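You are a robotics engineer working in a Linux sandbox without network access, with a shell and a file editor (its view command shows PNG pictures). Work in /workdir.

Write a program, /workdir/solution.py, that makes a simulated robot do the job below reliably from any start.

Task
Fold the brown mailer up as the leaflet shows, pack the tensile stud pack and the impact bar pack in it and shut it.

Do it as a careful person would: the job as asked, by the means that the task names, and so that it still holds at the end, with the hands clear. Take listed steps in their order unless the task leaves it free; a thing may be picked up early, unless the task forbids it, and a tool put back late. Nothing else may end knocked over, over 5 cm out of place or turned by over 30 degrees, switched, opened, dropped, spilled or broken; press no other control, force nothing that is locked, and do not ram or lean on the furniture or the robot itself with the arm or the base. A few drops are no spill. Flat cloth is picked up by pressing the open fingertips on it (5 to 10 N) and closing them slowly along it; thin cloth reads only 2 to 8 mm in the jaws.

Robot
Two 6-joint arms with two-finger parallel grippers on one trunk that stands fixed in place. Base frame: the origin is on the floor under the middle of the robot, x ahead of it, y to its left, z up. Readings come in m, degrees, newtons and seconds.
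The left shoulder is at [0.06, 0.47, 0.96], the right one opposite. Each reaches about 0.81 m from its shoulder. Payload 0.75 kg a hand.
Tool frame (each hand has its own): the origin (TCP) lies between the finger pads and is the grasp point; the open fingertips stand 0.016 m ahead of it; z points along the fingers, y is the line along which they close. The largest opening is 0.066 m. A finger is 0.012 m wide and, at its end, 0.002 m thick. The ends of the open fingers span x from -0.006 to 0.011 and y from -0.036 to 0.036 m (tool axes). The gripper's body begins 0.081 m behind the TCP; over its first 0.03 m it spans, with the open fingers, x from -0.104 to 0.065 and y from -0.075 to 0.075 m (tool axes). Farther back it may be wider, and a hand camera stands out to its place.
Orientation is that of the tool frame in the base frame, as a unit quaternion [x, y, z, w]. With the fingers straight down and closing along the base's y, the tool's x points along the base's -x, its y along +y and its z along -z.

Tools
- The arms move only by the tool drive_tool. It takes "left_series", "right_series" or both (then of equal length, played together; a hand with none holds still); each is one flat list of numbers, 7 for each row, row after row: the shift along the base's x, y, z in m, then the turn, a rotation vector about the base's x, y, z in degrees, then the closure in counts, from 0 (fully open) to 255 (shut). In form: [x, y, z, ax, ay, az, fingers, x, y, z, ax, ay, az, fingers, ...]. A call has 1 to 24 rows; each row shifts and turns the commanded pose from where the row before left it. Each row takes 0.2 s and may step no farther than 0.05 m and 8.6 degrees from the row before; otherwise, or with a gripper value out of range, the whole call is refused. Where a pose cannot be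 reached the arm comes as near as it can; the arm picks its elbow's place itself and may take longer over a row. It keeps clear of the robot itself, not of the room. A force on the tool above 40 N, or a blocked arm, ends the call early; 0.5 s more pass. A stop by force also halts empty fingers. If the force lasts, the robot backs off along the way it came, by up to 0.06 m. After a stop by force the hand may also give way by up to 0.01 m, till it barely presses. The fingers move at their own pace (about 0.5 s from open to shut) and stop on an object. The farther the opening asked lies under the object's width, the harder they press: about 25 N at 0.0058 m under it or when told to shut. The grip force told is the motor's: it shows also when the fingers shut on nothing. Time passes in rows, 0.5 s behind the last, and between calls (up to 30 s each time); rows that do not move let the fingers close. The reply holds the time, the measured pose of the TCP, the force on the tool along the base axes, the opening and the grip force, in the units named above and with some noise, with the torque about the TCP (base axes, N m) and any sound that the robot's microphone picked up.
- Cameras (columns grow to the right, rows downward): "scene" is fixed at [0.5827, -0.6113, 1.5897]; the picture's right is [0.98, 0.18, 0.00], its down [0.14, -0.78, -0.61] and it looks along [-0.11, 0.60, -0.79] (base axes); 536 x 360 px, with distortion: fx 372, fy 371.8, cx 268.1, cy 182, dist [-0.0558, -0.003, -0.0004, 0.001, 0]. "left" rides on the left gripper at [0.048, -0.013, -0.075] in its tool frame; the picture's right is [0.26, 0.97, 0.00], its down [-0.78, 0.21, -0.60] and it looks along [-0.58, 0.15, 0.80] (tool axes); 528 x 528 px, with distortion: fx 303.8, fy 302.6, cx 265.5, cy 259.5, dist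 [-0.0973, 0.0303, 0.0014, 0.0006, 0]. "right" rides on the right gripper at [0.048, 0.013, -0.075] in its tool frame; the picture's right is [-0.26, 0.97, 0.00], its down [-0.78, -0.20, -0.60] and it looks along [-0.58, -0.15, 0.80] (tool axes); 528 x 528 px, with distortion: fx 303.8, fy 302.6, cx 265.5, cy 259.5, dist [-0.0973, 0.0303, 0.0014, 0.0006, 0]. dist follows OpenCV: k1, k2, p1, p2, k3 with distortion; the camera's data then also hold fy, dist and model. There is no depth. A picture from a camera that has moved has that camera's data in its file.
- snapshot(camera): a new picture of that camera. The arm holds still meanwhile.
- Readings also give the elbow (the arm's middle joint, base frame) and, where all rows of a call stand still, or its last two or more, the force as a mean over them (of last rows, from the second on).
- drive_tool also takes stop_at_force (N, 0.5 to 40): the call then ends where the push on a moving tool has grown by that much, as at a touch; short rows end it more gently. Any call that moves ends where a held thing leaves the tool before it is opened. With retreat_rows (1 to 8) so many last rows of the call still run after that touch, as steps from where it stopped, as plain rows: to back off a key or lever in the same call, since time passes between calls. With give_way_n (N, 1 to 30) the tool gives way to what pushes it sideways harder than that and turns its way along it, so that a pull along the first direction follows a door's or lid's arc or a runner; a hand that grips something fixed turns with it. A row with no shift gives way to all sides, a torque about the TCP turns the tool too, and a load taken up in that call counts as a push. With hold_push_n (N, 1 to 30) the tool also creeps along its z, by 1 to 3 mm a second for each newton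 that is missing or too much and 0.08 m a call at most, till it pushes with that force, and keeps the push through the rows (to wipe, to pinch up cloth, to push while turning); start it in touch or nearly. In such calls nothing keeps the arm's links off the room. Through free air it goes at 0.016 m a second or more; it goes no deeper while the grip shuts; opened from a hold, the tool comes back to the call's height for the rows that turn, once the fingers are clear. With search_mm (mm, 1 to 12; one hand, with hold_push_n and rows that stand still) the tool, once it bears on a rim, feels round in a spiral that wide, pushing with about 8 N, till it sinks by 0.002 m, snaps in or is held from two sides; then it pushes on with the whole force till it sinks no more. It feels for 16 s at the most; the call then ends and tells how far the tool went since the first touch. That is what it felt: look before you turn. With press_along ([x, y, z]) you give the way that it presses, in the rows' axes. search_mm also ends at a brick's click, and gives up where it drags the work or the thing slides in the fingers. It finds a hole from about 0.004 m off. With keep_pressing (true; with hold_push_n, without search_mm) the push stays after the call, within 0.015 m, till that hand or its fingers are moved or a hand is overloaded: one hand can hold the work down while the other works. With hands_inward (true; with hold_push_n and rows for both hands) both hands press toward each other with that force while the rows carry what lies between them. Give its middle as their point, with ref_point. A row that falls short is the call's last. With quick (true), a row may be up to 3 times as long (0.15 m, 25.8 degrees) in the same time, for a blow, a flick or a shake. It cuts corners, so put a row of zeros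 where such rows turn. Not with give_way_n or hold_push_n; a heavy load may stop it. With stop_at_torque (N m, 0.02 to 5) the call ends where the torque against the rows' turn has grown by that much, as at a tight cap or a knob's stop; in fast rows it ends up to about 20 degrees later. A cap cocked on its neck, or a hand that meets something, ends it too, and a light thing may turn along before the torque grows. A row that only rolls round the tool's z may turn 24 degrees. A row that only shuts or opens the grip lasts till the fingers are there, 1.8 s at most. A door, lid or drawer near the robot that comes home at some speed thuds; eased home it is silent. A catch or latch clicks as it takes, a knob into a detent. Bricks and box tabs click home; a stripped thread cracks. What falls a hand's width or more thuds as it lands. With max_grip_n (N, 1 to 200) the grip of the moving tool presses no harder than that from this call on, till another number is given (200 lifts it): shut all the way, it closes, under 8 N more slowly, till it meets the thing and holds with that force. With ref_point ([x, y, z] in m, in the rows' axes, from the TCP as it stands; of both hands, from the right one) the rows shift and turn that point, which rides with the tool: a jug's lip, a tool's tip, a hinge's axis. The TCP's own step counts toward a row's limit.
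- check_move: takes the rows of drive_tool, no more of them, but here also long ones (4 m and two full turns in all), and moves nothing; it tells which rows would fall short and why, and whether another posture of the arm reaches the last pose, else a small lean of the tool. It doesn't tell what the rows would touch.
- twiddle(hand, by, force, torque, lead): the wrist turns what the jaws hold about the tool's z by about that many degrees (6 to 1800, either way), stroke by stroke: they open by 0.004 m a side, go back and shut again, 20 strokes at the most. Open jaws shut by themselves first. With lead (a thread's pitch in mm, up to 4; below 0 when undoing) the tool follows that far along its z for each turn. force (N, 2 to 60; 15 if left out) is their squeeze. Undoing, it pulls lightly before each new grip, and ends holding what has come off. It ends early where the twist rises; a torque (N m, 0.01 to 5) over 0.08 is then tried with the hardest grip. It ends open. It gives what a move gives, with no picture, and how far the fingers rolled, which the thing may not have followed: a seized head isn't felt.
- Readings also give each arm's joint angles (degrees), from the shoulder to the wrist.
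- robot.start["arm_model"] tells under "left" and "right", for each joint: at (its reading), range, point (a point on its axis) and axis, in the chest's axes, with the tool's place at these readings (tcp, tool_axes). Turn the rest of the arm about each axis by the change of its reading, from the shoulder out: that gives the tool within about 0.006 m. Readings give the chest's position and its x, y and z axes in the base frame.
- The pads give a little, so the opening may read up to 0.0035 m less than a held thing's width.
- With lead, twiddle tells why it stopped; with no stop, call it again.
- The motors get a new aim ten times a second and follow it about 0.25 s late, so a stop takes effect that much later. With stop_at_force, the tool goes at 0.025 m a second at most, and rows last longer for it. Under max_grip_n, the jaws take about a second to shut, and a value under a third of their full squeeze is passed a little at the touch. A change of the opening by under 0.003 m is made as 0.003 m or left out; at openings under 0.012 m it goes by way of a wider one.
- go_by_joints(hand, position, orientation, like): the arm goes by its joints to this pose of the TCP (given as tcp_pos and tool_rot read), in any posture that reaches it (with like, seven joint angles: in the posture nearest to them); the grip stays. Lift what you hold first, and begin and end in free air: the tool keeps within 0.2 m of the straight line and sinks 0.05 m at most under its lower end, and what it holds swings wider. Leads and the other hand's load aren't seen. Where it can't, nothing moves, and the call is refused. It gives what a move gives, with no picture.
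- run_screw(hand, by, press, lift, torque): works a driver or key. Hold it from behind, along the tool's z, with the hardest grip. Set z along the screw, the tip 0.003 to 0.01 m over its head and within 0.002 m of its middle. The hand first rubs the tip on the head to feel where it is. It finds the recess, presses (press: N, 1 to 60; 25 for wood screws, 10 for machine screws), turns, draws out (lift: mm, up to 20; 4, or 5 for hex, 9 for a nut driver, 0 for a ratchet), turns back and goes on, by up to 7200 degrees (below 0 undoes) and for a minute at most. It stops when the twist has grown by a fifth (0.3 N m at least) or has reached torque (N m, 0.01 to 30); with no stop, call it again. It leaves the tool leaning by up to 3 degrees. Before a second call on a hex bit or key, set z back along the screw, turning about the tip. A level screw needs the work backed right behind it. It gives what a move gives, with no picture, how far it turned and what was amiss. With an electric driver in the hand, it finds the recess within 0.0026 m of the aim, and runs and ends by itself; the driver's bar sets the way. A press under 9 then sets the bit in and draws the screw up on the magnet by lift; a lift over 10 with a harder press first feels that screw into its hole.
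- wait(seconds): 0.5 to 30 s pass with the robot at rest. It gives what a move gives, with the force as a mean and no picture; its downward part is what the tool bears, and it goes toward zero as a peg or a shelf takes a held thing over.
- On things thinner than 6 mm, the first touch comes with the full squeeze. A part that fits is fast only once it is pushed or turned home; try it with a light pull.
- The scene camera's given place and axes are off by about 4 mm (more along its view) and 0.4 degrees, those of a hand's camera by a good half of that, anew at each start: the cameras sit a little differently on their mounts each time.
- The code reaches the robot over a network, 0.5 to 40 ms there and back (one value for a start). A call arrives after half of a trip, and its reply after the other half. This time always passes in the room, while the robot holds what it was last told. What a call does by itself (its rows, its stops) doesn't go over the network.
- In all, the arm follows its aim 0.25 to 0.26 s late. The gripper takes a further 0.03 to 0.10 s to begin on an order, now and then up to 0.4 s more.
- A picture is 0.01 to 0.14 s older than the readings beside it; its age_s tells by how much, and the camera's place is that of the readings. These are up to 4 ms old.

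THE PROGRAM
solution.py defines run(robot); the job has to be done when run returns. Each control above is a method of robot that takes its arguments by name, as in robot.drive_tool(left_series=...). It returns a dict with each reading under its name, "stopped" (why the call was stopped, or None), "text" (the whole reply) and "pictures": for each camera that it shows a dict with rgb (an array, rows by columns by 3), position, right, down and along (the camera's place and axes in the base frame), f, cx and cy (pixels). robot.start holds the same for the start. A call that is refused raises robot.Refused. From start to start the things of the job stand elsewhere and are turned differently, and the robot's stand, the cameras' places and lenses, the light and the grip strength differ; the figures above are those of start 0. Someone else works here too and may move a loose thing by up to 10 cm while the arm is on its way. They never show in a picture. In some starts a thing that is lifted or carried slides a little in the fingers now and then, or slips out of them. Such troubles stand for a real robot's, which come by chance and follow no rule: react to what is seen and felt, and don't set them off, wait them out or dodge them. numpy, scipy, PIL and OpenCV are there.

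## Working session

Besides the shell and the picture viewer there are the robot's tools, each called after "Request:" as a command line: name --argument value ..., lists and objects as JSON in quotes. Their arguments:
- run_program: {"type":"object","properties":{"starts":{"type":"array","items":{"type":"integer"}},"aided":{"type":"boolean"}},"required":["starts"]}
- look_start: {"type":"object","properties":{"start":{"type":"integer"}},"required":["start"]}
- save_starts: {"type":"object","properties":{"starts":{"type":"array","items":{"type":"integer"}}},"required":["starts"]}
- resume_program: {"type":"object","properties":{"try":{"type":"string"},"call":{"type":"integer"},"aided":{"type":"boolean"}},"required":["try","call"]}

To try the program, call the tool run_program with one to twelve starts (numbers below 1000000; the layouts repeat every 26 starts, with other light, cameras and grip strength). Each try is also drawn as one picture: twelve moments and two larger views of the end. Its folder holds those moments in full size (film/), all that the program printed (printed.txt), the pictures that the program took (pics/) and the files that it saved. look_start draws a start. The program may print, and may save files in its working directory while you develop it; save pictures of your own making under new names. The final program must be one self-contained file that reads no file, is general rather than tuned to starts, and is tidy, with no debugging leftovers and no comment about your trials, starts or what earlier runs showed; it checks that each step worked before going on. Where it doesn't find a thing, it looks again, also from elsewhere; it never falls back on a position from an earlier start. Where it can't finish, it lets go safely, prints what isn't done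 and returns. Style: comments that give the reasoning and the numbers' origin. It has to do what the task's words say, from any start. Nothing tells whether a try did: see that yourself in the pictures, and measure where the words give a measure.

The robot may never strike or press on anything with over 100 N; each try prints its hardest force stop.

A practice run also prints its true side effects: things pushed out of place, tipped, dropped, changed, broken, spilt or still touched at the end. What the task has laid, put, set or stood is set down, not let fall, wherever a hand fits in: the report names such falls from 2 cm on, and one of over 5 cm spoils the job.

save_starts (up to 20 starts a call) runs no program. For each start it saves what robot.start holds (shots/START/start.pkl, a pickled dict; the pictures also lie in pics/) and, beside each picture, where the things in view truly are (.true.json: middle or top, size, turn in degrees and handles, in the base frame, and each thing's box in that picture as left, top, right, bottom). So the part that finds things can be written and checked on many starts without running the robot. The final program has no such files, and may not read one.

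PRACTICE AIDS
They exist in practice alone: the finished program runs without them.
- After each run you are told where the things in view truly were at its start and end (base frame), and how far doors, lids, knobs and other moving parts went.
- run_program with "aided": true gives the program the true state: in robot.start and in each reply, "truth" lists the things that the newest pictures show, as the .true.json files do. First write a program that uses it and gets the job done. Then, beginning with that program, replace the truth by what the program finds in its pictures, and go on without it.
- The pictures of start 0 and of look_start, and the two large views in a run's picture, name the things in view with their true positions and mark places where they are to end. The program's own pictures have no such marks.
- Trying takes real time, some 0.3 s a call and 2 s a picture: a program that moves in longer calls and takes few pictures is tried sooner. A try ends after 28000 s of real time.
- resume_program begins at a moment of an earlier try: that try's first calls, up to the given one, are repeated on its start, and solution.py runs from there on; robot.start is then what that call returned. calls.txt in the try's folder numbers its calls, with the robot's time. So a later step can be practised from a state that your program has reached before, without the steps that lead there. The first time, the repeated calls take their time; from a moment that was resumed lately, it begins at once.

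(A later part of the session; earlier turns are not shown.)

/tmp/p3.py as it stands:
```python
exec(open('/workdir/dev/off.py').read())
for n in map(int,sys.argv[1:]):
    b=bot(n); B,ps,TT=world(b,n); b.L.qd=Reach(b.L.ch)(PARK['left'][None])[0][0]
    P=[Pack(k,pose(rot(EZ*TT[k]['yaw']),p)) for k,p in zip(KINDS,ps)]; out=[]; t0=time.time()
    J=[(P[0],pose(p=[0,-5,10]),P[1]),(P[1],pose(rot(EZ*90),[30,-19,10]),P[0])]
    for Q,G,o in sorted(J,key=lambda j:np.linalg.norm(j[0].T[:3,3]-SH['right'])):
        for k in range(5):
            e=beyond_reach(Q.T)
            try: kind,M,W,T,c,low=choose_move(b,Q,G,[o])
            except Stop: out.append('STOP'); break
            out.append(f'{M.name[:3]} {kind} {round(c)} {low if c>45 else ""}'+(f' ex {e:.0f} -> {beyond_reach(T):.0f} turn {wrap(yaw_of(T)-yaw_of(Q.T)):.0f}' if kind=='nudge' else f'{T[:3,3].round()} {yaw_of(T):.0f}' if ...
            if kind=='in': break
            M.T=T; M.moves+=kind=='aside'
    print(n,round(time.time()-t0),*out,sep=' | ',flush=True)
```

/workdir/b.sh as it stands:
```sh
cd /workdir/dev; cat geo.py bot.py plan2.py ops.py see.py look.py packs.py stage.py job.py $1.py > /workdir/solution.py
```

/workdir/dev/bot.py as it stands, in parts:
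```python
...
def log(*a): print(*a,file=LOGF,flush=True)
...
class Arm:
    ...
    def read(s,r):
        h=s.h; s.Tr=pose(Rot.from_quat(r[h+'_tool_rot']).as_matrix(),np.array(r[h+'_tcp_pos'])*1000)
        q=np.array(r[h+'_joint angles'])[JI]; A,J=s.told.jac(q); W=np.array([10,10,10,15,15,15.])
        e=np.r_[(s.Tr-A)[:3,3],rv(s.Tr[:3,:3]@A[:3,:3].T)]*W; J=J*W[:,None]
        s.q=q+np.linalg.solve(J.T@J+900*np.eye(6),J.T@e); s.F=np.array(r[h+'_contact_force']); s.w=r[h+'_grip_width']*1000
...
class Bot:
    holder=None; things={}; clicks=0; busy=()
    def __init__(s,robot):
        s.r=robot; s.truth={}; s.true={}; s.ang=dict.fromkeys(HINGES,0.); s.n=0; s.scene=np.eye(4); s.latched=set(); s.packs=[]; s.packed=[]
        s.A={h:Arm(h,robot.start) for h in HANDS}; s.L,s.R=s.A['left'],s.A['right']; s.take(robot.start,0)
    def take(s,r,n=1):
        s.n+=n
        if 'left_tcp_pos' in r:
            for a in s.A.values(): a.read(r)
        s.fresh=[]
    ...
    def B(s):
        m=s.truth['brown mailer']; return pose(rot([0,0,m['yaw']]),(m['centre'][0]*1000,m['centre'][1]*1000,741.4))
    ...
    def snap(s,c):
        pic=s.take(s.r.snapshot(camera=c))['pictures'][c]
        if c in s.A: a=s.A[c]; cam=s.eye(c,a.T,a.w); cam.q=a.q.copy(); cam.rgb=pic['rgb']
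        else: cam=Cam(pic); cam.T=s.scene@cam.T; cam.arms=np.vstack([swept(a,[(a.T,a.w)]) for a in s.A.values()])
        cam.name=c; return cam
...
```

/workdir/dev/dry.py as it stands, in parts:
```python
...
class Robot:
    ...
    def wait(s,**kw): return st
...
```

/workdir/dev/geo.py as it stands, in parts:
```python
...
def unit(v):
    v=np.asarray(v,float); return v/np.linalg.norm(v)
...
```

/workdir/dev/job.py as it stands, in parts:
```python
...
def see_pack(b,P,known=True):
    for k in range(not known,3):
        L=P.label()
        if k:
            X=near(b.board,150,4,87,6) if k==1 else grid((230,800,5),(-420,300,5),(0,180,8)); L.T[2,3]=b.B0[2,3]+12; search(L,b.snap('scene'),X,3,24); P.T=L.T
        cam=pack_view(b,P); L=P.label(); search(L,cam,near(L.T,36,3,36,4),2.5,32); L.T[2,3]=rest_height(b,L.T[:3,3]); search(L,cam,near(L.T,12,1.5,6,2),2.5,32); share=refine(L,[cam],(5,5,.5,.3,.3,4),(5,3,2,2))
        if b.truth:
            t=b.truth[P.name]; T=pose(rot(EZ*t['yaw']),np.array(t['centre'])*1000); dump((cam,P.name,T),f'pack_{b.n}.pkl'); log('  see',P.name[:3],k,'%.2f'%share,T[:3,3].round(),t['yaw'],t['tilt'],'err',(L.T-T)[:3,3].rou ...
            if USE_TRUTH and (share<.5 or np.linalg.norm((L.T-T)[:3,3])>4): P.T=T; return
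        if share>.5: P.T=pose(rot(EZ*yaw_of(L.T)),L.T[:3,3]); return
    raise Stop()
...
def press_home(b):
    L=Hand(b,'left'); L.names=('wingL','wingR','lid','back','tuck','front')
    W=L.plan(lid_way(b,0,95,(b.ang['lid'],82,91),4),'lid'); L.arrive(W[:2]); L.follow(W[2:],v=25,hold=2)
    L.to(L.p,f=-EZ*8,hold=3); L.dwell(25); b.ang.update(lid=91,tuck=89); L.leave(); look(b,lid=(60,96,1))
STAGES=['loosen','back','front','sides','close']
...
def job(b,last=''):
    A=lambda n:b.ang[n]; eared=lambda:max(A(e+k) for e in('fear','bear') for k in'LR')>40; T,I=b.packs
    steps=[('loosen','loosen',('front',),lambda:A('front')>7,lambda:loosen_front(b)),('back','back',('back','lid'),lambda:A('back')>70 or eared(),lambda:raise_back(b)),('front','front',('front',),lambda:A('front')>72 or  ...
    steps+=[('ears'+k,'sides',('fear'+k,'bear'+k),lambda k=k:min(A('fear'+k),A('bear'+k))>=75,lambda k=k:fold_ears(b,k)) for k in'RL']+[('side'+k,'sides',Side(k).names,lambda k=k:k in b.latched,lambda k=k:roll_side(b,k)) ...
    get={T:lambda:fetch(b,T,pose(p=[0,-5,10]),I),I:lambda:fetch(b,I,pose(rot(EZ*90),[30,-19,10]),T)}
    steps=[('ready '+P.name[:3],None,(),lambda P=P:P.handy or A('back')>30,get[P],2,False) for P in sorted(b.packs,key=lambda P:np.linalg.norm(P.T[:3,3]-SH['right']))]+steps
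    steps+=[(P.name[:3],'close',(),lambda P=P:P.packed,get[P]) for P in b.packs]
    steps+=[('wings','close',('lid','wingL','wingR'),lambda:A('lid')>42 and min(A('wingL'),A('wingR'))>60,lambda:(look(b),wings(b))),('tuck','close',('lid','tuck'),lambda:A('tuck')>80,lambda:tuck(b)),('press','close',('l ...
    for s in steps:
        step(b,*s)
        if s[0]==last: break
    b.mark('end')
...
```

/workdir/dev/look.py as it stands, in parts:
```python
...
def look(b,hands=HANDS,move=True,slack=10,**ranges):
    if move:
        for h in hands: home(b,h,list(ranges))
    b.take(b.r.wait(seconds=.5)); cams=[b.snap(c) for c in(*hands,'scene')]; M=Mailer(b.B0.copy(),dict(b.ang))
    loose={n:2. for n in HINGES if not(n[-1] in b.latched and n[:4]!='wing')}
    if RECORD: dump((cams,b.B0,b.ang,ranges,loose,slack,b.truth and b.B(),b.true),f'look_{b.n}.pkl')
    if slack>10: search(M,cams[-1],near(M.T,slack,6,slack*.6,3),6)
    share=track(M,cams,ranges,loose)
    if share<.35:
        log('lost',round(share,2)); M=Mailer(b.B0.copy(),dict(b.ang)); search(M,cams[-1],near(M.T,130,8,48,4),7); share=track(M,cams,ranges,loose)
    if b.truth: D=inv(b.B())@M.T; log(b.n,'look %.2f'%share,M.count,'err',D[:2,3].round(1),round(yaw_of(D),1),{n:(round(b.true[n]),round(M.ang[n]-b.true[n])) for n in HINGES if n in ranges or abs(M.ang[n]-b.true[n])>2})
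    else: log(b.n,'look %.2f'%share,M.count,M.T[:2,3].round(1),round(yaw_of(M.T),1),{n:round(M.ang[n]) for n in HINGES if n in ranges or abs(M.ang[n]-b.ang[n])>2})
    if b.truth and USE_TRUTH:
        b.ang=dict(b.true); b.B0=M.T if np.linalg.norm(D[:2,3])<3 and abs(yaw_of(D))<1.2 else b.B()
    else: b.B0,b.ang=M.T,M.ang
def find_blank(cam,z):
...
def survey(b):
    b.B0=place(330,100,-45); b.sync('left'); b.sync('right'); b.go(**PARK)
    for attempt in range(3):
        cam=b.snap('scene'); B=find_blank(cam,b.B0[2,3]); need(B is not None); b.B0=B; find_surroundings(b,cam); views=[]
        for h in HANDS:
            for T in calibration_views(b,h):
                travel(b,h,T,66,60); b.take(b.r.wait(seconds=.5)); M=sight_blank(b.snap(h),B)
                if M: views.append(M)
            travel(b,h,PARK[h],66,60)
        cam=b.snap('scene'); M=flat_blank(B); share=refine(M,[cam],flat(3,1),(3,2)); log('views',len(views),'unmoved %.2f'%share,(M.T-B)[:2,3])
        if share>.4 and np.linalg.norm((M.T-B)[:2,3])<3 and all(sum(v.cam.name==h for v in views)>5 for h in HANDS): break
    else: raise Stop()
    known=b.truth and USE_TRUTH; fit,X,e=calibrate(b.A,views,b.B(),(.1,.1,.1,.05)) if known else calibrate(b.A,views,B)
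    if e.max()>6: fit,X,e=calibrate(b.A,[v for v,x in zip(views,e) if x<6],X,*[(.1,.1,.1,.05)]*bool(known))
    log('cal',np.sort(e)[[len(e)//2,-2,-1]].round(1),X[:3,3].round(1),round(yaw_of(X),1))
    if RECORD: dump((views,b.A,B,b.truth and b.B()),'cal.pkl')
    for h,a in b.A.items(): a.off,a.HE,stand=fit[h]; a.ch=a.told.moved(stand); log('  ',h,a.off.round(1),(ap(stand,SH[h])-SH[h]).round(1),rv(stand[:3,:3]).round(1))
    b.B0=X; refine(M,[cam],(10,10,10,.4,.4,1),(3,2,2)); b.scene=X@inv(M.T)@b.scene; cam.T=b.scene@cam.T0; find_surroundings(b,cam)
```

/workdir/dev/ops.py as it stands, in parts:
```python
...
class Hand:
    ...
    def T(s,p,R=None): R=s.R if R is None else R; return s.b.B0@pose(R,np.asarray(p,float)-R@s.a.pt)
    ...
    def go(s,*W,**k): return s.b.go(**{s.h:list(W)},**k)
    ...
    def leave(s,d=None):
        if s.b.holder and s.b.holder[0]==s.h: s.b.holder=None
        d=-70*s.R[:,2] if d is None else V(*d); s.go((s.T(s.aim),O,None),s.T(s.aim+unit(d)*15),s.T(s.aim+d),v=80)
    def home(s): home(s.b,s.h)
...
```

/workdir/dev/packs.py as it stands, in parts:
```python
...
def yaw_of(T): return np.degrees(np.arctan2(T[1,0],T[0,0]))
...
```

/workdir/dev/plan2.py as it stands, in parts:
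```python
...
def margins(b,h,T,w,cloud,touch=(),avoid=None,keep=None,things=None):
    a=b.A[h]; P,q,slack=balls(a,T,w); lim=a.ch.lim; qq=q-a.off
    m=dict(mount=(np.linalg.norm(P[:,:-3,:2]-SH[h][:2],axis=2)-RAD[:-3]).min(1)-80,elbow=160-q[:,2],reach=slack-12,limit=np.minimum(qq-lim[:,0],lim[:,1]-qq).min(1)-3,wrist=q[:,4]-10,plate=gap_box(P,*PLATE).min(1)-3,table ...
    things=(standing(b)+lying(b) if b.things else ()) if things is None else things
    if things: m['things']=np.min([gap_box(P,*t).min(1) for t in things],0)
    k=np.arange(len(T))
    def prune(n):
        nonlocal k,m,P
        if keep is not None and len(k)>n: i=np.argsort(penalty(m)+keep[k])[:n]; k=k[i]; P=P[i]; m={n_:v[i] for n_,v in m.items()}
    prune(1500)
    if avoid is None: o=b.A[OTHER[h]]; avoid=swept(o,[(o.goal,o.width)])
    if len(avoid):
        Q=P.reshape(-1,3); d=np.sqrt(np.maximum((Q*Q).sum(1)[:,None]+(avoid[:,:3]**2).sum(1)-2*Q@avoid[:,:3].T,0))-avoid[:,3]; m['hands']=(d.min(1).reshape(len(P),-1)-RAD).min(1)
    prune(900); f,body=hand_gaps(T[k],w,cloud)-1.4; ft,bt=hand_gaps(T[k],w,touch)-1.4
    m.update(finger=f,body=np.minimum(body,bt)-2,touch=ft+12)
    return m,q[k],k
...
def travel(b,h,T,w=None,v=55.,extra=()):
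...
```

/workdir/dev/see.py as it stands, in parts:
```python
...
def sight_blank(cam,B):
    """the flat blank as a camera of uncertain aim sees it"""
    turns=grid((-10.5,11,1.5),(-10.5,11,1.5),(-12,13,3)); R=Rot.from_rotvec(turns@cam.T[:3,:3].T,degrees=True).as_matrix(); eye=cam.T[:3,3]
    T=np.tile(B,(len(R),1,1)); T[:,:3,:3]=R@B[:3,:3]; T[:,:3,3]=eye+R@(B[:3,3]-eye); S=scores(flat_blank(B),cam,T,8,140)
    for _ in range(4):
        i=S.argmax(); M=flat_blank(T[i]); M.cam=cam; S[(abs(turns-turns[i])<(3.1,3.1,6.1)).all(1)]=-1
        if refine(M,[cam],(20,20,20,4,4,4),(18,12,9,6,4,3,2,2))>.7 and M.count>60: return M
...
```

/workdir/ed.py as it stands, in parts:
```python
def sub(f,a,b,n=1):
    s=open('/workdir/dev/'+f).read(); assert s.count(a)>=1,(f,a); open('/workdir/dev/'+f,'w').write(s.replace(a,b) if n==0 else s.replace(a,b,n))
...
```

View /workdir/runs/091_start25/film.png

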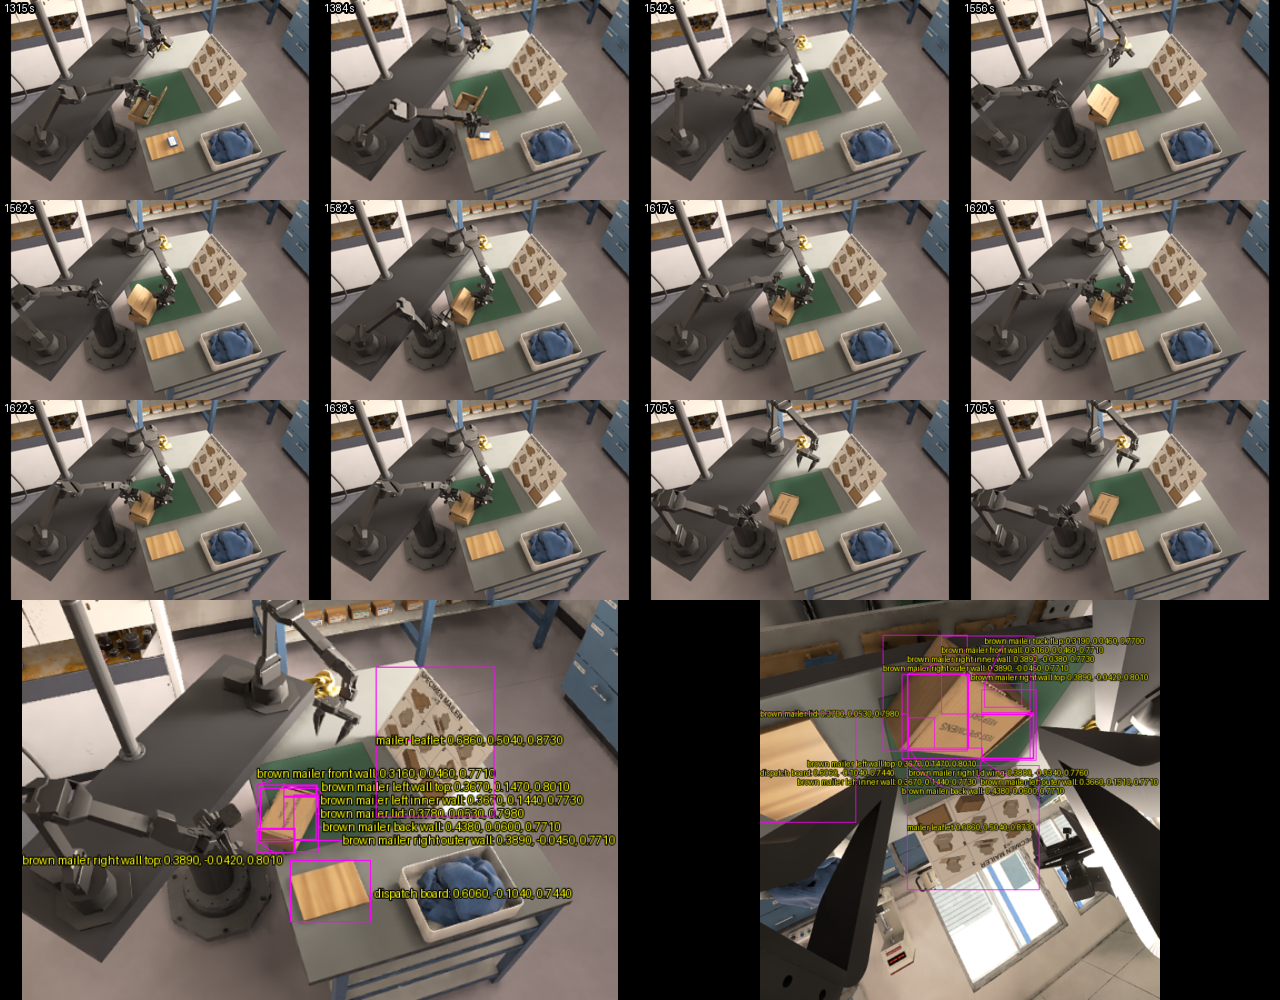

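```bash
cd /workdir; cat > /tmp/e.py <<'E'
exec(open('/workdir/ed.py').read())
sub('plan2.py',"lim[:,1]-qq).min(1)-3","lim[:,1]-qq).min(1)-2")
sub('ops.py',"s.go((s.T(s.aim),O,None),s.T(s.aim+unit(d)*15),s.T(s.aim+d),v=80)","goal=s.T(s.aim+d)\n        if s.go((s.T(s.aim),O,None),s.T(s.aim+unit(d)*15),goal,v=80)['stopped']: s.go((goal,O,None),v=80)")
sub('look.py',"""        b.ang=dict(b.true); b.B0=M.T if np.linalg.norm(D[:2,3])<3 and abs(yaw_of(D))<1.2 else b.B()
""","""        bad=[n for n in HINGES if abs(M.ang[n]-b.true[n])>7 and not(n[-1] in b.latched and n[:4]!='wing')]; far=np.linalg.norm(D[:2,3])>4 or abs(yaw_of(D))>2
        if bad or far: log('RESCUE',bad,far)
        b.ang={**M.ang,**{n:b.true[n] for n in bad}}; b.B0=b.B() if far else M.T
""")
sub('look.py',"known=b.truth and USE_TRUTH;","known=False;")
sub('look.py',"""                travel(b,h,T,66,60); b.take(b.r.wait(seconds=.5)); M=sight_blank(b.snap(h),B)
""","""                try: travel(b,h,T,66,60)
                except Stop: continue
                b.take(b.r.wait(seconds=.5)); M=sight_blank(b.snap(h),B)
""")
sub('look.py',"X[:3,3].round(1),round(yaw_of(X),1))","X[:3,3].round(1),round(yaw_of(X),1),b.truth and (X-b.B())[:3,3].round(1))")
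sub('job.py',"P.T=T; return","log('RESCUE pack'); P.T=T; return")
sub('job.py',"if USE_TRUTH and (share<.5 or np.linalg.norm((L.T-T)[:3,3])>4)","if USE_TRUTH and ((share<.5 and k==2) or (share>.5 and np.linalg.norm((L.T-T)[:3,3])>6))")
sub('job.py',"A('lid')+A('back')>177","b.pressed and A('lid')+A('back')>172")
sub('job.py',"b.ang.update(lid=91,tuck=89);","b.ang.update(lid=91,tuck=89); b.pressed=True;")
sub('bot.py',"clicks=0;","clicks=0; pressed=False;")
E
python3 /tmp/e.py; python3 /tmp/p3.py 25 20| sed 's/\[ */[/g; s/  */ /g' | cut -c1-400; sh b.sh e50; cat sum.sh
```

```text
25 | 2 | ten aside 22 [620. -240. 746.] 40 | ten in 28 | imp nudge 178 {'reach': 15, 'limit': 0, 'wrist': 4} ex 93 -> -39 turn 45 | imp aside 4 [540. -140. 756.] 80 | imp in 8 
20 | 2 | ten in 29 | imp nudge 7 ex 30 -> -64 turn 32 | imp in 135 {'finger': -4, 'body': 10}
# sum.sh N : one line per step for the last N runs
for d in $(ls -d /workdir/runs/* | tail -${1:-1}); do echo "$(basename $d): $(grep -E '^=====' $d/log.txt | awk '{printf "%s ", $2}')| $(grep -E '^(DONE|GAVE)' $d/log.txt | tail -1 | tr -d "',:" | cut -c1-${2:-60})"; grep -E '^(STOP|FAILED)' $d/log.txt | sed 's/File "[^"]*", //g; s/[^ ]*solution.py", //g; s/line [0-9]*, in //g' | cut -c1-150 | sed 's/^/    /'; done
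```

Request:
run_program --starts '[26,29,31,33,38,39,42,45,48,50]' --aided true

```text
start 26: the program ran to its end; ended at 1067 s after 581 calls; force stops 0; side effects: none; picture: runs/092_start26/film.png
truly, at the start (base frame, m): brown mailer middle [0.348, 0.115, 0.741], turned -66.0 degrees; tensile stud pack middle [0.628, -0.234, 0.756], turned 173.0 degrees; brown mailer inside top [0.351, 0.117, 0.743], turned -66.0 degrees; impact bar pack middle [0.639, -0.139, 0.756], turned 173.0 degrees; brown mailer front wall middle [0.265, 0.079, 0.741], turned to 0.0 degrees (shut 90.0, open 0.0); brown mailer back wall middle [0.431, 0.152, 0.741], turned to -0.0 degrees (shut 90.0, open 0.0); brown mailer left outer wall middle [0.296, 0.232, 0.741], turned to 0.0 degrees (shut 90.0, open 0.0); brown mailer left front ear middle [0.216, 0.191, 0.741], turned to -0.0 degrees (shut 90.0, open 0.0); brown mailer left wall top middle [0.283, 0.262, 0.741], turned to 0.0 degrees (shut 90.0, open 0.0); brown mailer left back ear middle [0.38, 0.263, 0.741], turned to 0.0 degrees (shut 90.0, open 0.0); brown mailer right outer wall middle [0.399, -0.002, 0.741], turned to 0.0 degrees (shut 90.0, open 0.0); brown mailer right front ear middle [0.315, -0.033, 0.741], turned to -0.0 degrees (shut 90.0, open 0.0); brown mailer left inner wall middle [0.27, 0.292, 0.741], turned to 0.0 degrees (shut 90.0, open 0.0); brown mailer right back ear middle [0.479, 0.04, 0.741], turned to 0.0 degrees (shut 90.0, open 0.0); brown mailer right wall top middle [0.413, -0.032, 0.741], turned to 0.0 degrees (shut 90.0, open 0.0); brown mailer lid middle [0.513, 0.188, 0.741], turned to -0.0 degrees (shut 90.0, open 0.0)
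truly, at the end (base frame, m): brown mailer middle [0.361, 0.062, 0.794], turned -101.0 degrees; tensile stud pack middle [0.628, -0.234, 0.756], turned 173.0 degrees; impact bar pack middle [0.524, -0.145, 0.748], turned -81.0 degrees; brown mailer right wall top middle [0.377, -0.079, 0.82], turned to 38.2 degrees (shut 90.0, open 0.0); brown mailer right front ear middle [0.349, -0.033, 0.838], turned to 89.3 degrees (shut 90.0, open 0.0); brown mailer left front ear middle [0.386, 0.16, 0.84], turned to 75.4 degrees (shut 90.0, open 0.0); brown mailer right inner wall middle [0.393, -0.054, 0.827], turned to 69.3 degrees (shut 90.0, open 0.0); brown mailer right outer wall middle [0.358, -0.056, 0.805], turned to 51.8 degrees (shut 90.0, open 0.0); brown mailer left inner wall middle [0.401, 0.251, 0.796], turned to 1.1 degrees (shut 90.0, open 0.0); brown mailer left wall top middle [0.393, 0.219, 0.795], turned to 1.0 degrees (shut 90.0, open 0.0); brown mailer left outer wall middle [0.387, 0.187, 0.794], turned to 1.0 degrees (shut 90.0, open 0.0); brown mailer front wall middle [0.353, 0.063, 0.862], turned to 88.3 degrees (shut 90.0, open 0.0); brown mailer left back ear middle [0.431, 0.144, 0.776], turned to 92.7 degrees (shut 90.0, open 0.0); brown mailer right lid wing middle [0.488, -0.074, 0.751], turned to -0.0 degrees (shut 90.0, open 0.0); brown mailer back wall middle [0.422, 0.05, 0.749], turned to 73.0 degrees (shut 90.0, open 0.0); brown mailer left lid wing middle [0.53, 0.14, 0.752], turned to 1.1 degrees (shut 90.0, open 0.0)
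truly, parts that move: brown mailer front wall turns from 90 (shut) to 0 (open) degrees: 0 at the start, -0.1 to 148.2 on the way, 88.3 at the end; brown mailer back wall turns from 90 (shut) to 0 (open) degrees: -0 at the start, -0 to 143.8 on the way, 73 at the end; brown mailer left outer wall turns from 90 (shut) to 0 (open) degrees: 0 at the start, 0 to 5.1 on the way, 1 at the end; brown mailer left front ear turns from 90 (shut) to 0 (open) degrees: -0 at the start, -32.4 to 155 on the way, 75.4 at the end; brown mailer left wall top turns from 90 (shut) to 0 (open) degrees: 0 at the start, 0 to 2.3 on the way, 1 at the end; brown mailer left back ear turns from 90 (shut) to 0 (open) degrees: 0 at the start, -21.2 to 155.8 on the way, 92.7 at the end; brown mailer right outer wall turns from 90 (shut) to 0 (open) degrees: 0 at the start, 0 to 90.4 on the way, 51.8 at the end; brown mailer right front ear turns from 90 (shut) to 0 (open) degrees: -0 at the start, -32.4 to 150.1 on the way, 89.3 at the end

start 29: the program ran to its end; ended at 512 s after 333 calls; force stops 3, the hardest at 40 N; side effects: none; picture: runs/092_start29/film.png
truly, at the start (base frame, m): brown mailer middle [0.346, 0.182, 0.741], turned -46.0 degrees; tensile stud pack middle [0.524, -0.091, 0.756], turned 135.0 degrees; brown mailer inside top [0.349, 0.185, 0.743], turned -46.0 degrees; impact bar pack middle [0.591, -0.023, 0.756], turned 135.0 degrees; brown mailer back wall middle [0.412, 0.245, 0.741], turned to -0.0 degrees (shut 90.0, open 0.0); brown mailer front wall middle [0.28, 0.12, 0.741], turned to 0.0 degrees (shut 90.0, open 0.0); brown mailer left outer wall middle [0.257, 0.275, 0.741], turned to 0.0 degrees (shut 90.0, open 0.0);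 brown mailer left back ear middle [0.326, 0.333, 0.741], turned to 0.0 degrees (shut 90.0, open 0.0); brown mailer right outer wall middle [0.434, 0.089, 0.741], turned to 0.0 degrees (shut 90.0, open 0.0); brown mailer right back ear middle [0.495, 0.155, 0.741], turned to 0.0 degrees (shut 90.0, open 0.0); brown mailer lid middle [0.476, 0.307, 0.741], turned to -0.0 degrees (shut 90.0, open 0.0); brown mailer left wall top middle [0.235, 0.299, 0.741], turned to 0.0 degrees (shut 90.0, open 0.0); brown mailer right wall top middle [0.456, 0.066, 0.741], turned to 0.0 degrees (shut 90.0, open 0.0); brown mailer left front ear middle [0.196, 0.209, 0.741], turned to -0.0 degrees (shut 90.0, open 0.0); brown mailer right front ear middle [0.365, 0.032, 0.741], turned to -0.0 degrees (shut 90.0, open 0.0); brown mailer left lid wing middle [0.402, 0.386, 0.741], turned to 0.0 degrees (shut 90.0, open 0.0)
truly, at the end (base frame, m): brown mailer middle [0.328, 0.165, 0.742], turned -47.0 degrees; tensile stud pack middle [0.584, -0.202, 0.748], turned -160.0 degrees; brown mailer inside top [0.331, 0.168, 0.743], turned -47.0 degrees; impact bar pack middle [0.624, -0.282, 0.748], turned 180.0 degrees; brown mailer right front ear middle [0.346, 0.015, 0.742], turned to 0.2 degrees (shut 90.0, open 0.0); brown mailer right inner wall middle [0.46, 0.024, 0.742], turned to -0.1 degrees (shut 90.0, open 0.0); brown mailer right wall top middle [0.438, 0.048, 0.742], turned to -0.0 degrees (shut 90.0, open 0.0); brown mailer right outer wall middle [0.415, 0.072, 0.742], turned to 0.3 degrees (shut 90.0, open 0.0); brown mailer left back ear middle [0.31, 0.316, 0.742], turned to 0.0 degrees (shut 90.0, open 0.0); brown mailer back wall middle [0.395, 0.227, 0.742],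 turned to 0.0 degrees (shut 90.0, open 0.0); brown mailer left lid wing middle [0.387, 0.369, 0.742], turned to 0.0 degrees (shut 90.0, open 0.0); brown mailer lid middle [0.46, 0.288, 0.742], turned to -0.0 degrees (shut 90.0, open 0.0); brown mailer left outer wall middle [0.241, 0.259, 0.742], turned to 0.0 degrees (shut 90.0, open 0.0); brown mailer front wall middle [0.261, 0.103, 0.742], turned to 0.1 degrees (shut 90.0, open 0.0); dispatch board middle [0.557, -0.057, 0.744], turned 136.0 degrees; brown mailer left wall top middle [0.218, 0.283, 0.742], turned to 0.0 degrees (shut 90.0, open 0.0)
truly, parts that move: brown mailer back wall turns from 90 (shut) to 0 (open) degrees: -0 at the start, -0 to 2.3 on the way, 0 at the end; brown mailer front wall turns from 90 (shut) to 0 (open) degrees: 0 at the start, 0 to 14.7 on the way, 0.1 at the end; brown mailer left outer wall turns from 90 (shut) to 0 (open) degrees: 0 at the start, 0 to 0.3 on the way, 0 at the end; brown mailer left back ear turns from 90 (shut) to 0 (open) degrees: 0 at the start, 0 to 0 on the way, 0 at the end; brown mailer right outer wall turns from 90 (shut) to 0 (open) degrees: 0 at the start, 0 to 0.4 on the way, 0.3 at the end; brown mailer right back ear turns from 90 (shut) to 0 (open) degrees: 0 at the start, 0 to 0 on the way, 0 at the end; brown mailer lid turns from 90 (shut) to 0 (open) degrees: -0 at the start, -0 to 0.1 on the way, -0 at the end; brown mailer left wall top turns from 90 (shut) to 0 (open) degrees: 0 at the start, 0 to 0.1 on the way, 0 at the end

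start 31: the program ran to its end; ended at 1229 s after 668 calls; force stops 1, the hardest at 40 N; side effects: none; picture: runs/092_start31/film.png
truly, at the start (base frame, m): brown mailer middle [0.304, 0.164, 0.741], turned -47.0 degrees; tensile stud pack middle [0.616, -0.078, 0.756], turned -97.0 degrees; brown mailer inside top [0.307, 0.167, 0.743], turned -47.0 degrees; impact bar pack middle [0.521, -0.067, 0.756], turned -97.0 degrees; brown mailer right front ear middle [0.323, 0.013, 0.741], turned to -0.0 degrees (shut 90.0, open 0.0); brown mailer lid middle [0.435, 0.288, 0.741], turned to -0.0 degrees (shut 90.0, open 0.0); brown mailer back wall middle [0.37, 0.227, 0.741], turned to -0.0 degrees (shut 90.0, open 0.0); brown mailer right inner wall middle [0.437, 0.024, 0.741], turned to 0.0 degrees (shut 90.0, open 0.0); brown mailer right wall top middle [0.415, 0.047, 0.741], turned to 0.0 degrees (shut 90.0, open 0.0); brown mailer right outer wall middle [0.392, 0.071, 0.741], turned to 0.0 degrees (shut 90.0, open 0.0); brown mailer left lid wing middle [0.361, 0.368, 0.741], turned to 0.0 degrees (shut 90.0, open 0.0); brown mailer left back ear middle [0.285, 0.314, 0.741], turned to 0.0 degrees (shut 90.0, open 0.0); brown mailer tuck flap middle [0.497, 0.347, 0.741], turned to -0.0 degrees (shut 90.0, open 0.0); brown mailer right lid wing middle [0.511, 0.21, 0.741], turned to 0.0 degrees (shut 90.0, open 0.0); brown mailer right back ear middle [0.454, 0.137, 0.741], turned to 0.0 degrees (shut 90.0, open 0.0); brown mailer front wall middle [0.239, 0.101, 0.741], turned to 0.0 degrees (shut 90.0, open 0.0)
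truly, at the end (base frame, m): brown mailer middle [0.378, 0.041, 0.742], turned -84.0 degrees; tensile stud pack middle [0.629, -0.081, 0.756], turned -100.0 degrees; brown mailer inside top [0.382, 0.042, 0.743], turned -84.0 degrees; impact bar pack middle [0.545, -0.218, 0.748], turned -140.0 degrees; brown mailer right inner wall middle [0.39, -0.086, 0.795], turned to 66.9 degrees (shut 90.0, open 0.0); brown mailer left lid wing middle [0.469, 0.16, 0.853], turned to -1.2 degrees (shut 90.0, open 0.0); brown mailer right lid wing middle [0.49, -0.057, 0.853], turned to -1.2 degrees (shut 90.0, open 0.0); brown mailer right wall top middle [0.392, -0.108, 0.774], turned to 45.1 degrees (shut 90.0, open 0.0); brown mailer right front ear middle [0.349, -0.054, 0.773], turned to 95.2 degrees (shut 90.0, open 0.0); brown mailer right outer wall middle [0.39, -0.082, 0.756], turned to 30.0 degrees (shut 90.0, open 0.0); brown mailer right back ear middle [0.427, -0.048, 0.775], turned to 91.5 degrees (shut 90.0, open 0.0); brown mailer left back ear middle [0.409, 0.139, 0.775], turned to 91.9 degrees (shut 90.0, open 0.0); brown mailer left front ear middle [0.33, 0.139, 0.773], turned to 75.7 degrees (shut 90.0, open 0.0); brown mailer tuck flap middle [0.518, 0.055, 0.928], turned to -0.2 degrees (shut 90.0, open 0.0); brown mailer left inner wall middle [0.359, 0.234, 0.743], turned to 1.0 degrees (shut 90.0, open 0.0); brown mailer left wall top middle [0.362, 0.202, 0.742], turned to 0.9 degrees (shut 90.0, open 0.0)
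truly, parts that move: brown mailer right front ear turns from 90 (shut) to 0 (open) degrees: -0 at the start, -21.1 to 161.2 on the way, 95.2 at the end; brown mailer lid turns from 90 (shut) to 0 (open) degrees: -0 at the start, -39.2 to 42.9 on the way, -16.5 at the end; brown mailer back wall turns from 90 (shut) to 0 (open) degrees: -0 at the start, -0 to 144.9 on the way, 78.7 at the end; brown mailer right inner wall turns from 90 (shut) to 0 (open) degrees: 0 at the start, 0 to 116.7 on the way, 66.9 at the end; brown mailer right wall top turns from 90 (shut) to 0 (open) degrees: 0 at the start, 0 to 79.3 on the way, 45.1 at the end; brown mailer right outer wall turns from 90 (shut) to 0 (open) degrees: 0 at the start, 0 to 90.6 on the way, 30 at the end; brown mailer left lid wing turns from 90 (shut) to 0 (open) degrees: 0 at the start, -9 to 10.2 on the way, -1.2 at the end; brown mailer left back ear turns from 90 (shut) to 0 (open) degrees: 0 at the start, -23 to 154 on the way, 91.9 at the end

start 33: the program ran to its end; ended at 400 s after 260 calls; force stops 1, the hardest at 40 N; side effects: none; picture: runs/092_start33/film.png
truly, at the start (base frame, m): brown mailer middle [0.298, 0.138, 0.741], turned -23.0 degrees; tensile stud pack middle [0.596, -0.137, 0.756], turned -166.0 degrees; brown mailer inside top [0.299, 0.142, 0.743], turned -23.0 degrees; impact bar pack middle [0.573, -0.044, 0.756], turned -166.0 degrees; brown mailer back wall middle [0.333, 0.222, 0.741], turned to -0.0 degrees (shut 90.0, open 0.0); brown mailer right outer wall middle [0.416, 0.088, 0.741], turned to 0.0 degrees (shut 90.0, open 0.0); brown mailer front wall middle [0.262, 0.054, 0.741], turned to 0.0 degrees (shut 90.0, open 0.0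); brown mailer right back ear middle [0.445, 0.173, 0.741], turned to 0.0 degrees (shut 90.0, open 0.0); brown mailer left outer wall middle [0.18, 0.188, 0.741], turned to 0.0 degrees (shut 90.0, open 0.0); brown mailer left back ear middle [0.22, 0.268, 0.741], turned to 0.0 degrees (shut 90.0, open 0.0); brown mailer lid middle [0.368, 0.304, 0.741], turned to -0.0 degrees (shut 90.0, open 0.0); brown mailer right wall top middle [0.446, 0.075, 0.741], turned to 0.0 degrees (shut 90.0, open 0.0); brown mailer right front ear middle [0.375, 0.008, 0.741], turned to -0.0 degrees (shut 90.0, open 0.0); brown mailer left front ear middle [0.15, 0.103, 0.741], turned to -0.0 degrees (shut 90.0, open 0.0); brown mailer right lid wing middle [0.469, 0.263, 0.741], turned to 0.0 degrees (shut 90.0, open 0.0); brown mailer right inner wall middle [0.476, 0.063, 0.741], turned to 0.0 degrees (shut 90.0, open 0.0)
truly, at the end (base frame, m): brown mailer middle [0.296, 0.142, 0.742], turned -23.0 degrees; tensile stud pack middle [0.596, -0.137, 0.756], turned -166.0 degrees; brown mailer inside top [0.298, 0.146, 0.743], turned -23.0 degrees; impact bar pack middle [0.526, -0.24, 0.748], turned 140.0 degrees; brown mailer right front ear middle [0.373, 0.011, 0.742], turned to 0.6 degrees (shut 90.0, open 0.0); brown mailer back wall middle [0.333, 0.226, 0.742], turned to -0.0 degrees (shut 90.0, open 0.0); brown mailer lid middle [0.368, 0.308, 0.742], turned to 0.0 degrees (shut 90.0, open 0.0); brown mailer front wall middle [0.26, 0.059, 0.742], turned to 0.1 degrees (shut 90.0, open 0.0); brown mailer right wall top middle [0.444, 0.078, 0.742], turned to -0.1 degrees (shut 90.0, open 0.0); brown mailer right outer wall middle [0.414, 0.091, 0.742], turned to 0.1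 degrees (shut 90.0, open 0.0); brown mailer right inner wall middle [0.474, 0.065, 0.742], turned to -0.1 degrees (shut 90.0, open 0.0); brown mailer right lid wing middle [0.469, 0.266, 0.742], turned to 0.0 degrees (shut 90.0, open 0.0); brown mailer right back ear middle [0.444, 0.176, 0.742], turned to 0.1 degrees (shut 90.0, open 0.0); brown mailer left lid wing middle [0.269, 0.352, 0.742], turned to 0.0 degrees (shut 90.0, open 0.0); brown mailer tuck flap middle [0.402, 0.387, 0.742], turned to 0.0 degrees (shut 90.0, open 0.0); brown mailer left back ear middle [0.22, 0.273, 0.742], turned to 0.0 degrees (shut 90.0, open 0.0)
truly, parts that move: brown mailer back wall turns from 90 (shut) to 0 (open) degrees: -0 at the start, -0 to 1.9 on the way, -0 at the end; brown mailer right outer wall turns from 90 (shut) to 0 (open) degrees: 0 at the start, 0 to 0.4 on the way, 0.1 at the end; brown mailer front wall turns from 90 (shut) to 0 (open) degrees: 0 at the start, 0 to 15 on the way, 0.1 at the end; brown mailer right back ear turns from 90 (shut) to 0 (open) degrees: 0 at the start, 0 to 0.1 on the way, 0.1 at the end; brown mailer left outer wall turns from 90 (shut) to 0 (open) degrees: 0 at the start, 0 to 0.5 on the way, 0.1 at the end; brown mailer left back ear turns from 90 (shut) to 0 (open) degrees: 0 at the start, 0 to 0 on the way, 0 at the end; brown mailer lid turns from 90 (shut) to 0 (open) degrees: -0 at the start, -0 to 0.1 on the way, 0 at the end; brown mailer right wall top turns from 90 (shut) to 0 (open) degrees: 0 at the start, -0.1 to 0 on the way, -0.1 at the end

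start 38: the program ran to its end; ended at 956 s after 517 calls; force stops 0; side effects: none; picture: runs/092_start38/film.png
truly, at the start (base frame, m): brown mailer middle [0.276, 0.062, 0.741], turned -38.0 degrees; tensile stud pack middle [0.641, -0.17, 0.756], turned -107.0 degrees; brown mailer inside top [0.278, 0.066, 0.743], turned -38.0 degrees; impact bar pack middle [0.549, -0.141, 0.756], turned -107.0 degrees; brown mailer right front ear middle [0.318, -0.083, 0.741], turned to -0.0 degrees (shut 90.0, open 0.0); brown mailer right inner wall middle [0.429, -0.056, 0.741], turned to 0.0 degrees (shut 90.0, open 0.0); brown mailer back wall middle [0.332, 0.135, 0.741], turned to -0.0 degrees (shut 90.0, open 0.0); brown mailer right wall top middle [0.403, -0.036, 0.741], turned to 0.0 degrees (shut 90.0, open 0.0); brown mailer left outer wall middle [0.175, 0.141, 0.741], turned to 0.0 degrees (shut 90.0, open 0.0); brown mailer left back ear middle [0.234, 0.208, 0.741], turned to 0.0 degrees (shut 90.0, open 0.0); brown mailer front wall middle [0.221, -0.009, 0.741], turned to 0.0 degrees (shut 90.0, open 0.0); brown mailer right outer wall middle [0.377, -0.016, 0.741], turned to 0.0 degrees (shut 90.0, open 0.0); brown mailer left wall top middle [0.149, 0.161, 0.741], turned to 0.0 degrees (shut 90.0, open 0.0); dispatch board middle [0.595, -0.155, 0.744], turned -107.0 degrees; brown mailer left front ear middle [0.124, 0.066, 0.741], turned to -0.0 degrees (shut 90.0, open 0.0); brown mailer lid middle [0.386, 0.205, 0.741], turned to -0.0 degrees (shut 90.0, open 0.0)
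truly, at the end (base frame, m): brown mailer middle [0.333, 0.067, 0.797], turned -98.0 degrees; tensile stud pack middle [0.606, -0.214, 0.756], turned -122.0 degrees; impact bar pack middle [0.55, -0.141, 0.756], turned -107.0 degrees; brown mailer right wall top middle [0.358, -0.074, 0.818], turned to 35.5 degrees (shut 90.0, open 0.0); brown mailer right inner wall middle [0.375, -0.049, 0.824], turned to 69.9 degrees (shut 90.0, open 0.0); brown mailer right front ear middle [0.331, -0.029, 0.843], turned to 89.5 degrees (shut 90.0, open 0.0); brown mailer left front ear middle [0.358, 0.158, 0.844], turned to 91.6 degrees (shut 90.0, open 0.0); brown mailer right outer wall middle [0.337, -0.052, 0.807], turned to 51.5 degrees (shut 90.0, open 0.0); brown mailer left inner wall middle [0.363, 0.257, 0.799], turned to 1.2 degrees (shut 90.0, open 0.0); brown mailer left wall top middle [0.357, 0.226, 0.798], turned to 1.2 degrees (shut 90.0, open 0.0); brown mailer left outer wall middle [0.352, 0.193, 0.798], turned to 1.0 degrees (shut 90.0, open 0.0); brown mailer right back ear middle [0.367, -0.037, 0.773], turned to 84.2 degrees (shut 90.0, open 0.0); brown mailer front wall middle [0.332, 0.066, 0.868], turned to 85.3 degrees (shut 90.0, open 0.0); brown mailer right lid wing middle [0.46, -0.062, 0.748], turned to 0.6 degrees (shut 90.0, open 0.0); brown mailer left back ear middle [0.394, 0.153, 0.774], turned to 91.2 degrees (shut 90.0, open 0.0); brown mailer back wall middle [0.387, 0.059, 0.747], turned to 75.6 degrees (shut 90.0, open 0.0)
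truly, parts that move: brown mailer right front ear turns from 90 (shut) to 0 (open) degrees: -0 at the start, -21.8 to 152.1 on the way, 89.5 at the end; brown mailer right inner wall turns from 90 (shut) to 0 (open) degrees: 0 at the start, -0.1 to 119.8 on the way, 69.9 at the end; brown mailer back wall turns from 90 (shut) to 0 (open) degrees: -0 at the start, -0 to 143.2 on the way, 75.6 at the end; brown mailer right wall top turns from 90 (shut) to 0 (open) degrees: 0 at the start, -0.1 to 64.9 on the way, 35.5 at the end; brown mailer left outer wall turns from 90 (shut) to 0 (open) degrees: 0 at the start, 0 to 5 on the way, 1 at the end; brown mailer left back ear turns from 90 (shut) to 0 (open) degrees: 0 at the start, -18.4 to 153.5 on the way, 91.2 at the end; brown mailer front wall turns from 90 (shut) to 0 (open) degrees: 0 at the start, 0 to 144.3 on the way, 85.3 at the end; brown mailer right outer wall turns from 90 (shut) to 0 (open) degrees: 0 at the start, 0 to 90.4 on the way, 51.5 at the end

start 39: the program ran to its end; ended at 786 s after 437 calls; force stops 1, the hardest at 40 N; side effects: none; picture: runs/092_start39/film.png
truly, at the start (base frame, m): brown mailer middle [0.283, 0.095, 0.741], turned -68.0 degrees; tensile stud pack middle [0.502, -0.128, 0.756], turned 26.0 degrees; brown mailer inside top [0.287, 0.096, 0.743], turned -68.0 degrees; impact bar pack middle [0.544, -0.214, 0.756], turned 26.0 degrees; brown mailer right inner wall middle [0.355, -0.084, 0.741], turned to 0.0 degrees (shut 90.0, open 0.0); brown mailer right wall top middle [0.343, -0.054, 0.741], turned to 0.0 degrees (shut 90.0, open 0.0); brown mailer right front ear middle [0.245, -0.052, 0.741], turned to -0.0 degrees (shut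 90.0, open 0.0); brown mailer front wall middle [0.199, 0.061, 0.741], turned to 0.0 degrees (shut 90.0, open 0.0); brown mailer right outer wall middle [0.331, -0.024, 0.741], turned to 0.0 degrees (shut 90.0, open 0.0); brown mailer left outer wall middle [0.235, 0.214, 0.741], turned to 0.0 degrees (shut 90.0, open 0.0); brown mailer back wall middle [0.367, 0.129, 0.741], turned to -0.0 degrees (shut 90.0, open 0.0); brown mailer left front ear middle [0.154, 0.175, 0.741], turned to -0.0 degrees (shut 90.0, open 0.0); brown mailer left wall top middle [0.223, 0.244, 0.741], turned to 0.0 degrees (shut 90.0, open 0.0); brown mailer left back ear middle [0.321, 0.242, 0.741], turned to 0.0 degrees (shut 90.0, open 0.0); brown mailer left inner wall middle [0.211, 0.274, 0.741], turned to 0.0 degrees (shut 90.0, open 0.0); brown mailer right back ear middle [0.412, 0.015, 0.741], turned to 0.0 degrees (shut 90.0, open 0.0)
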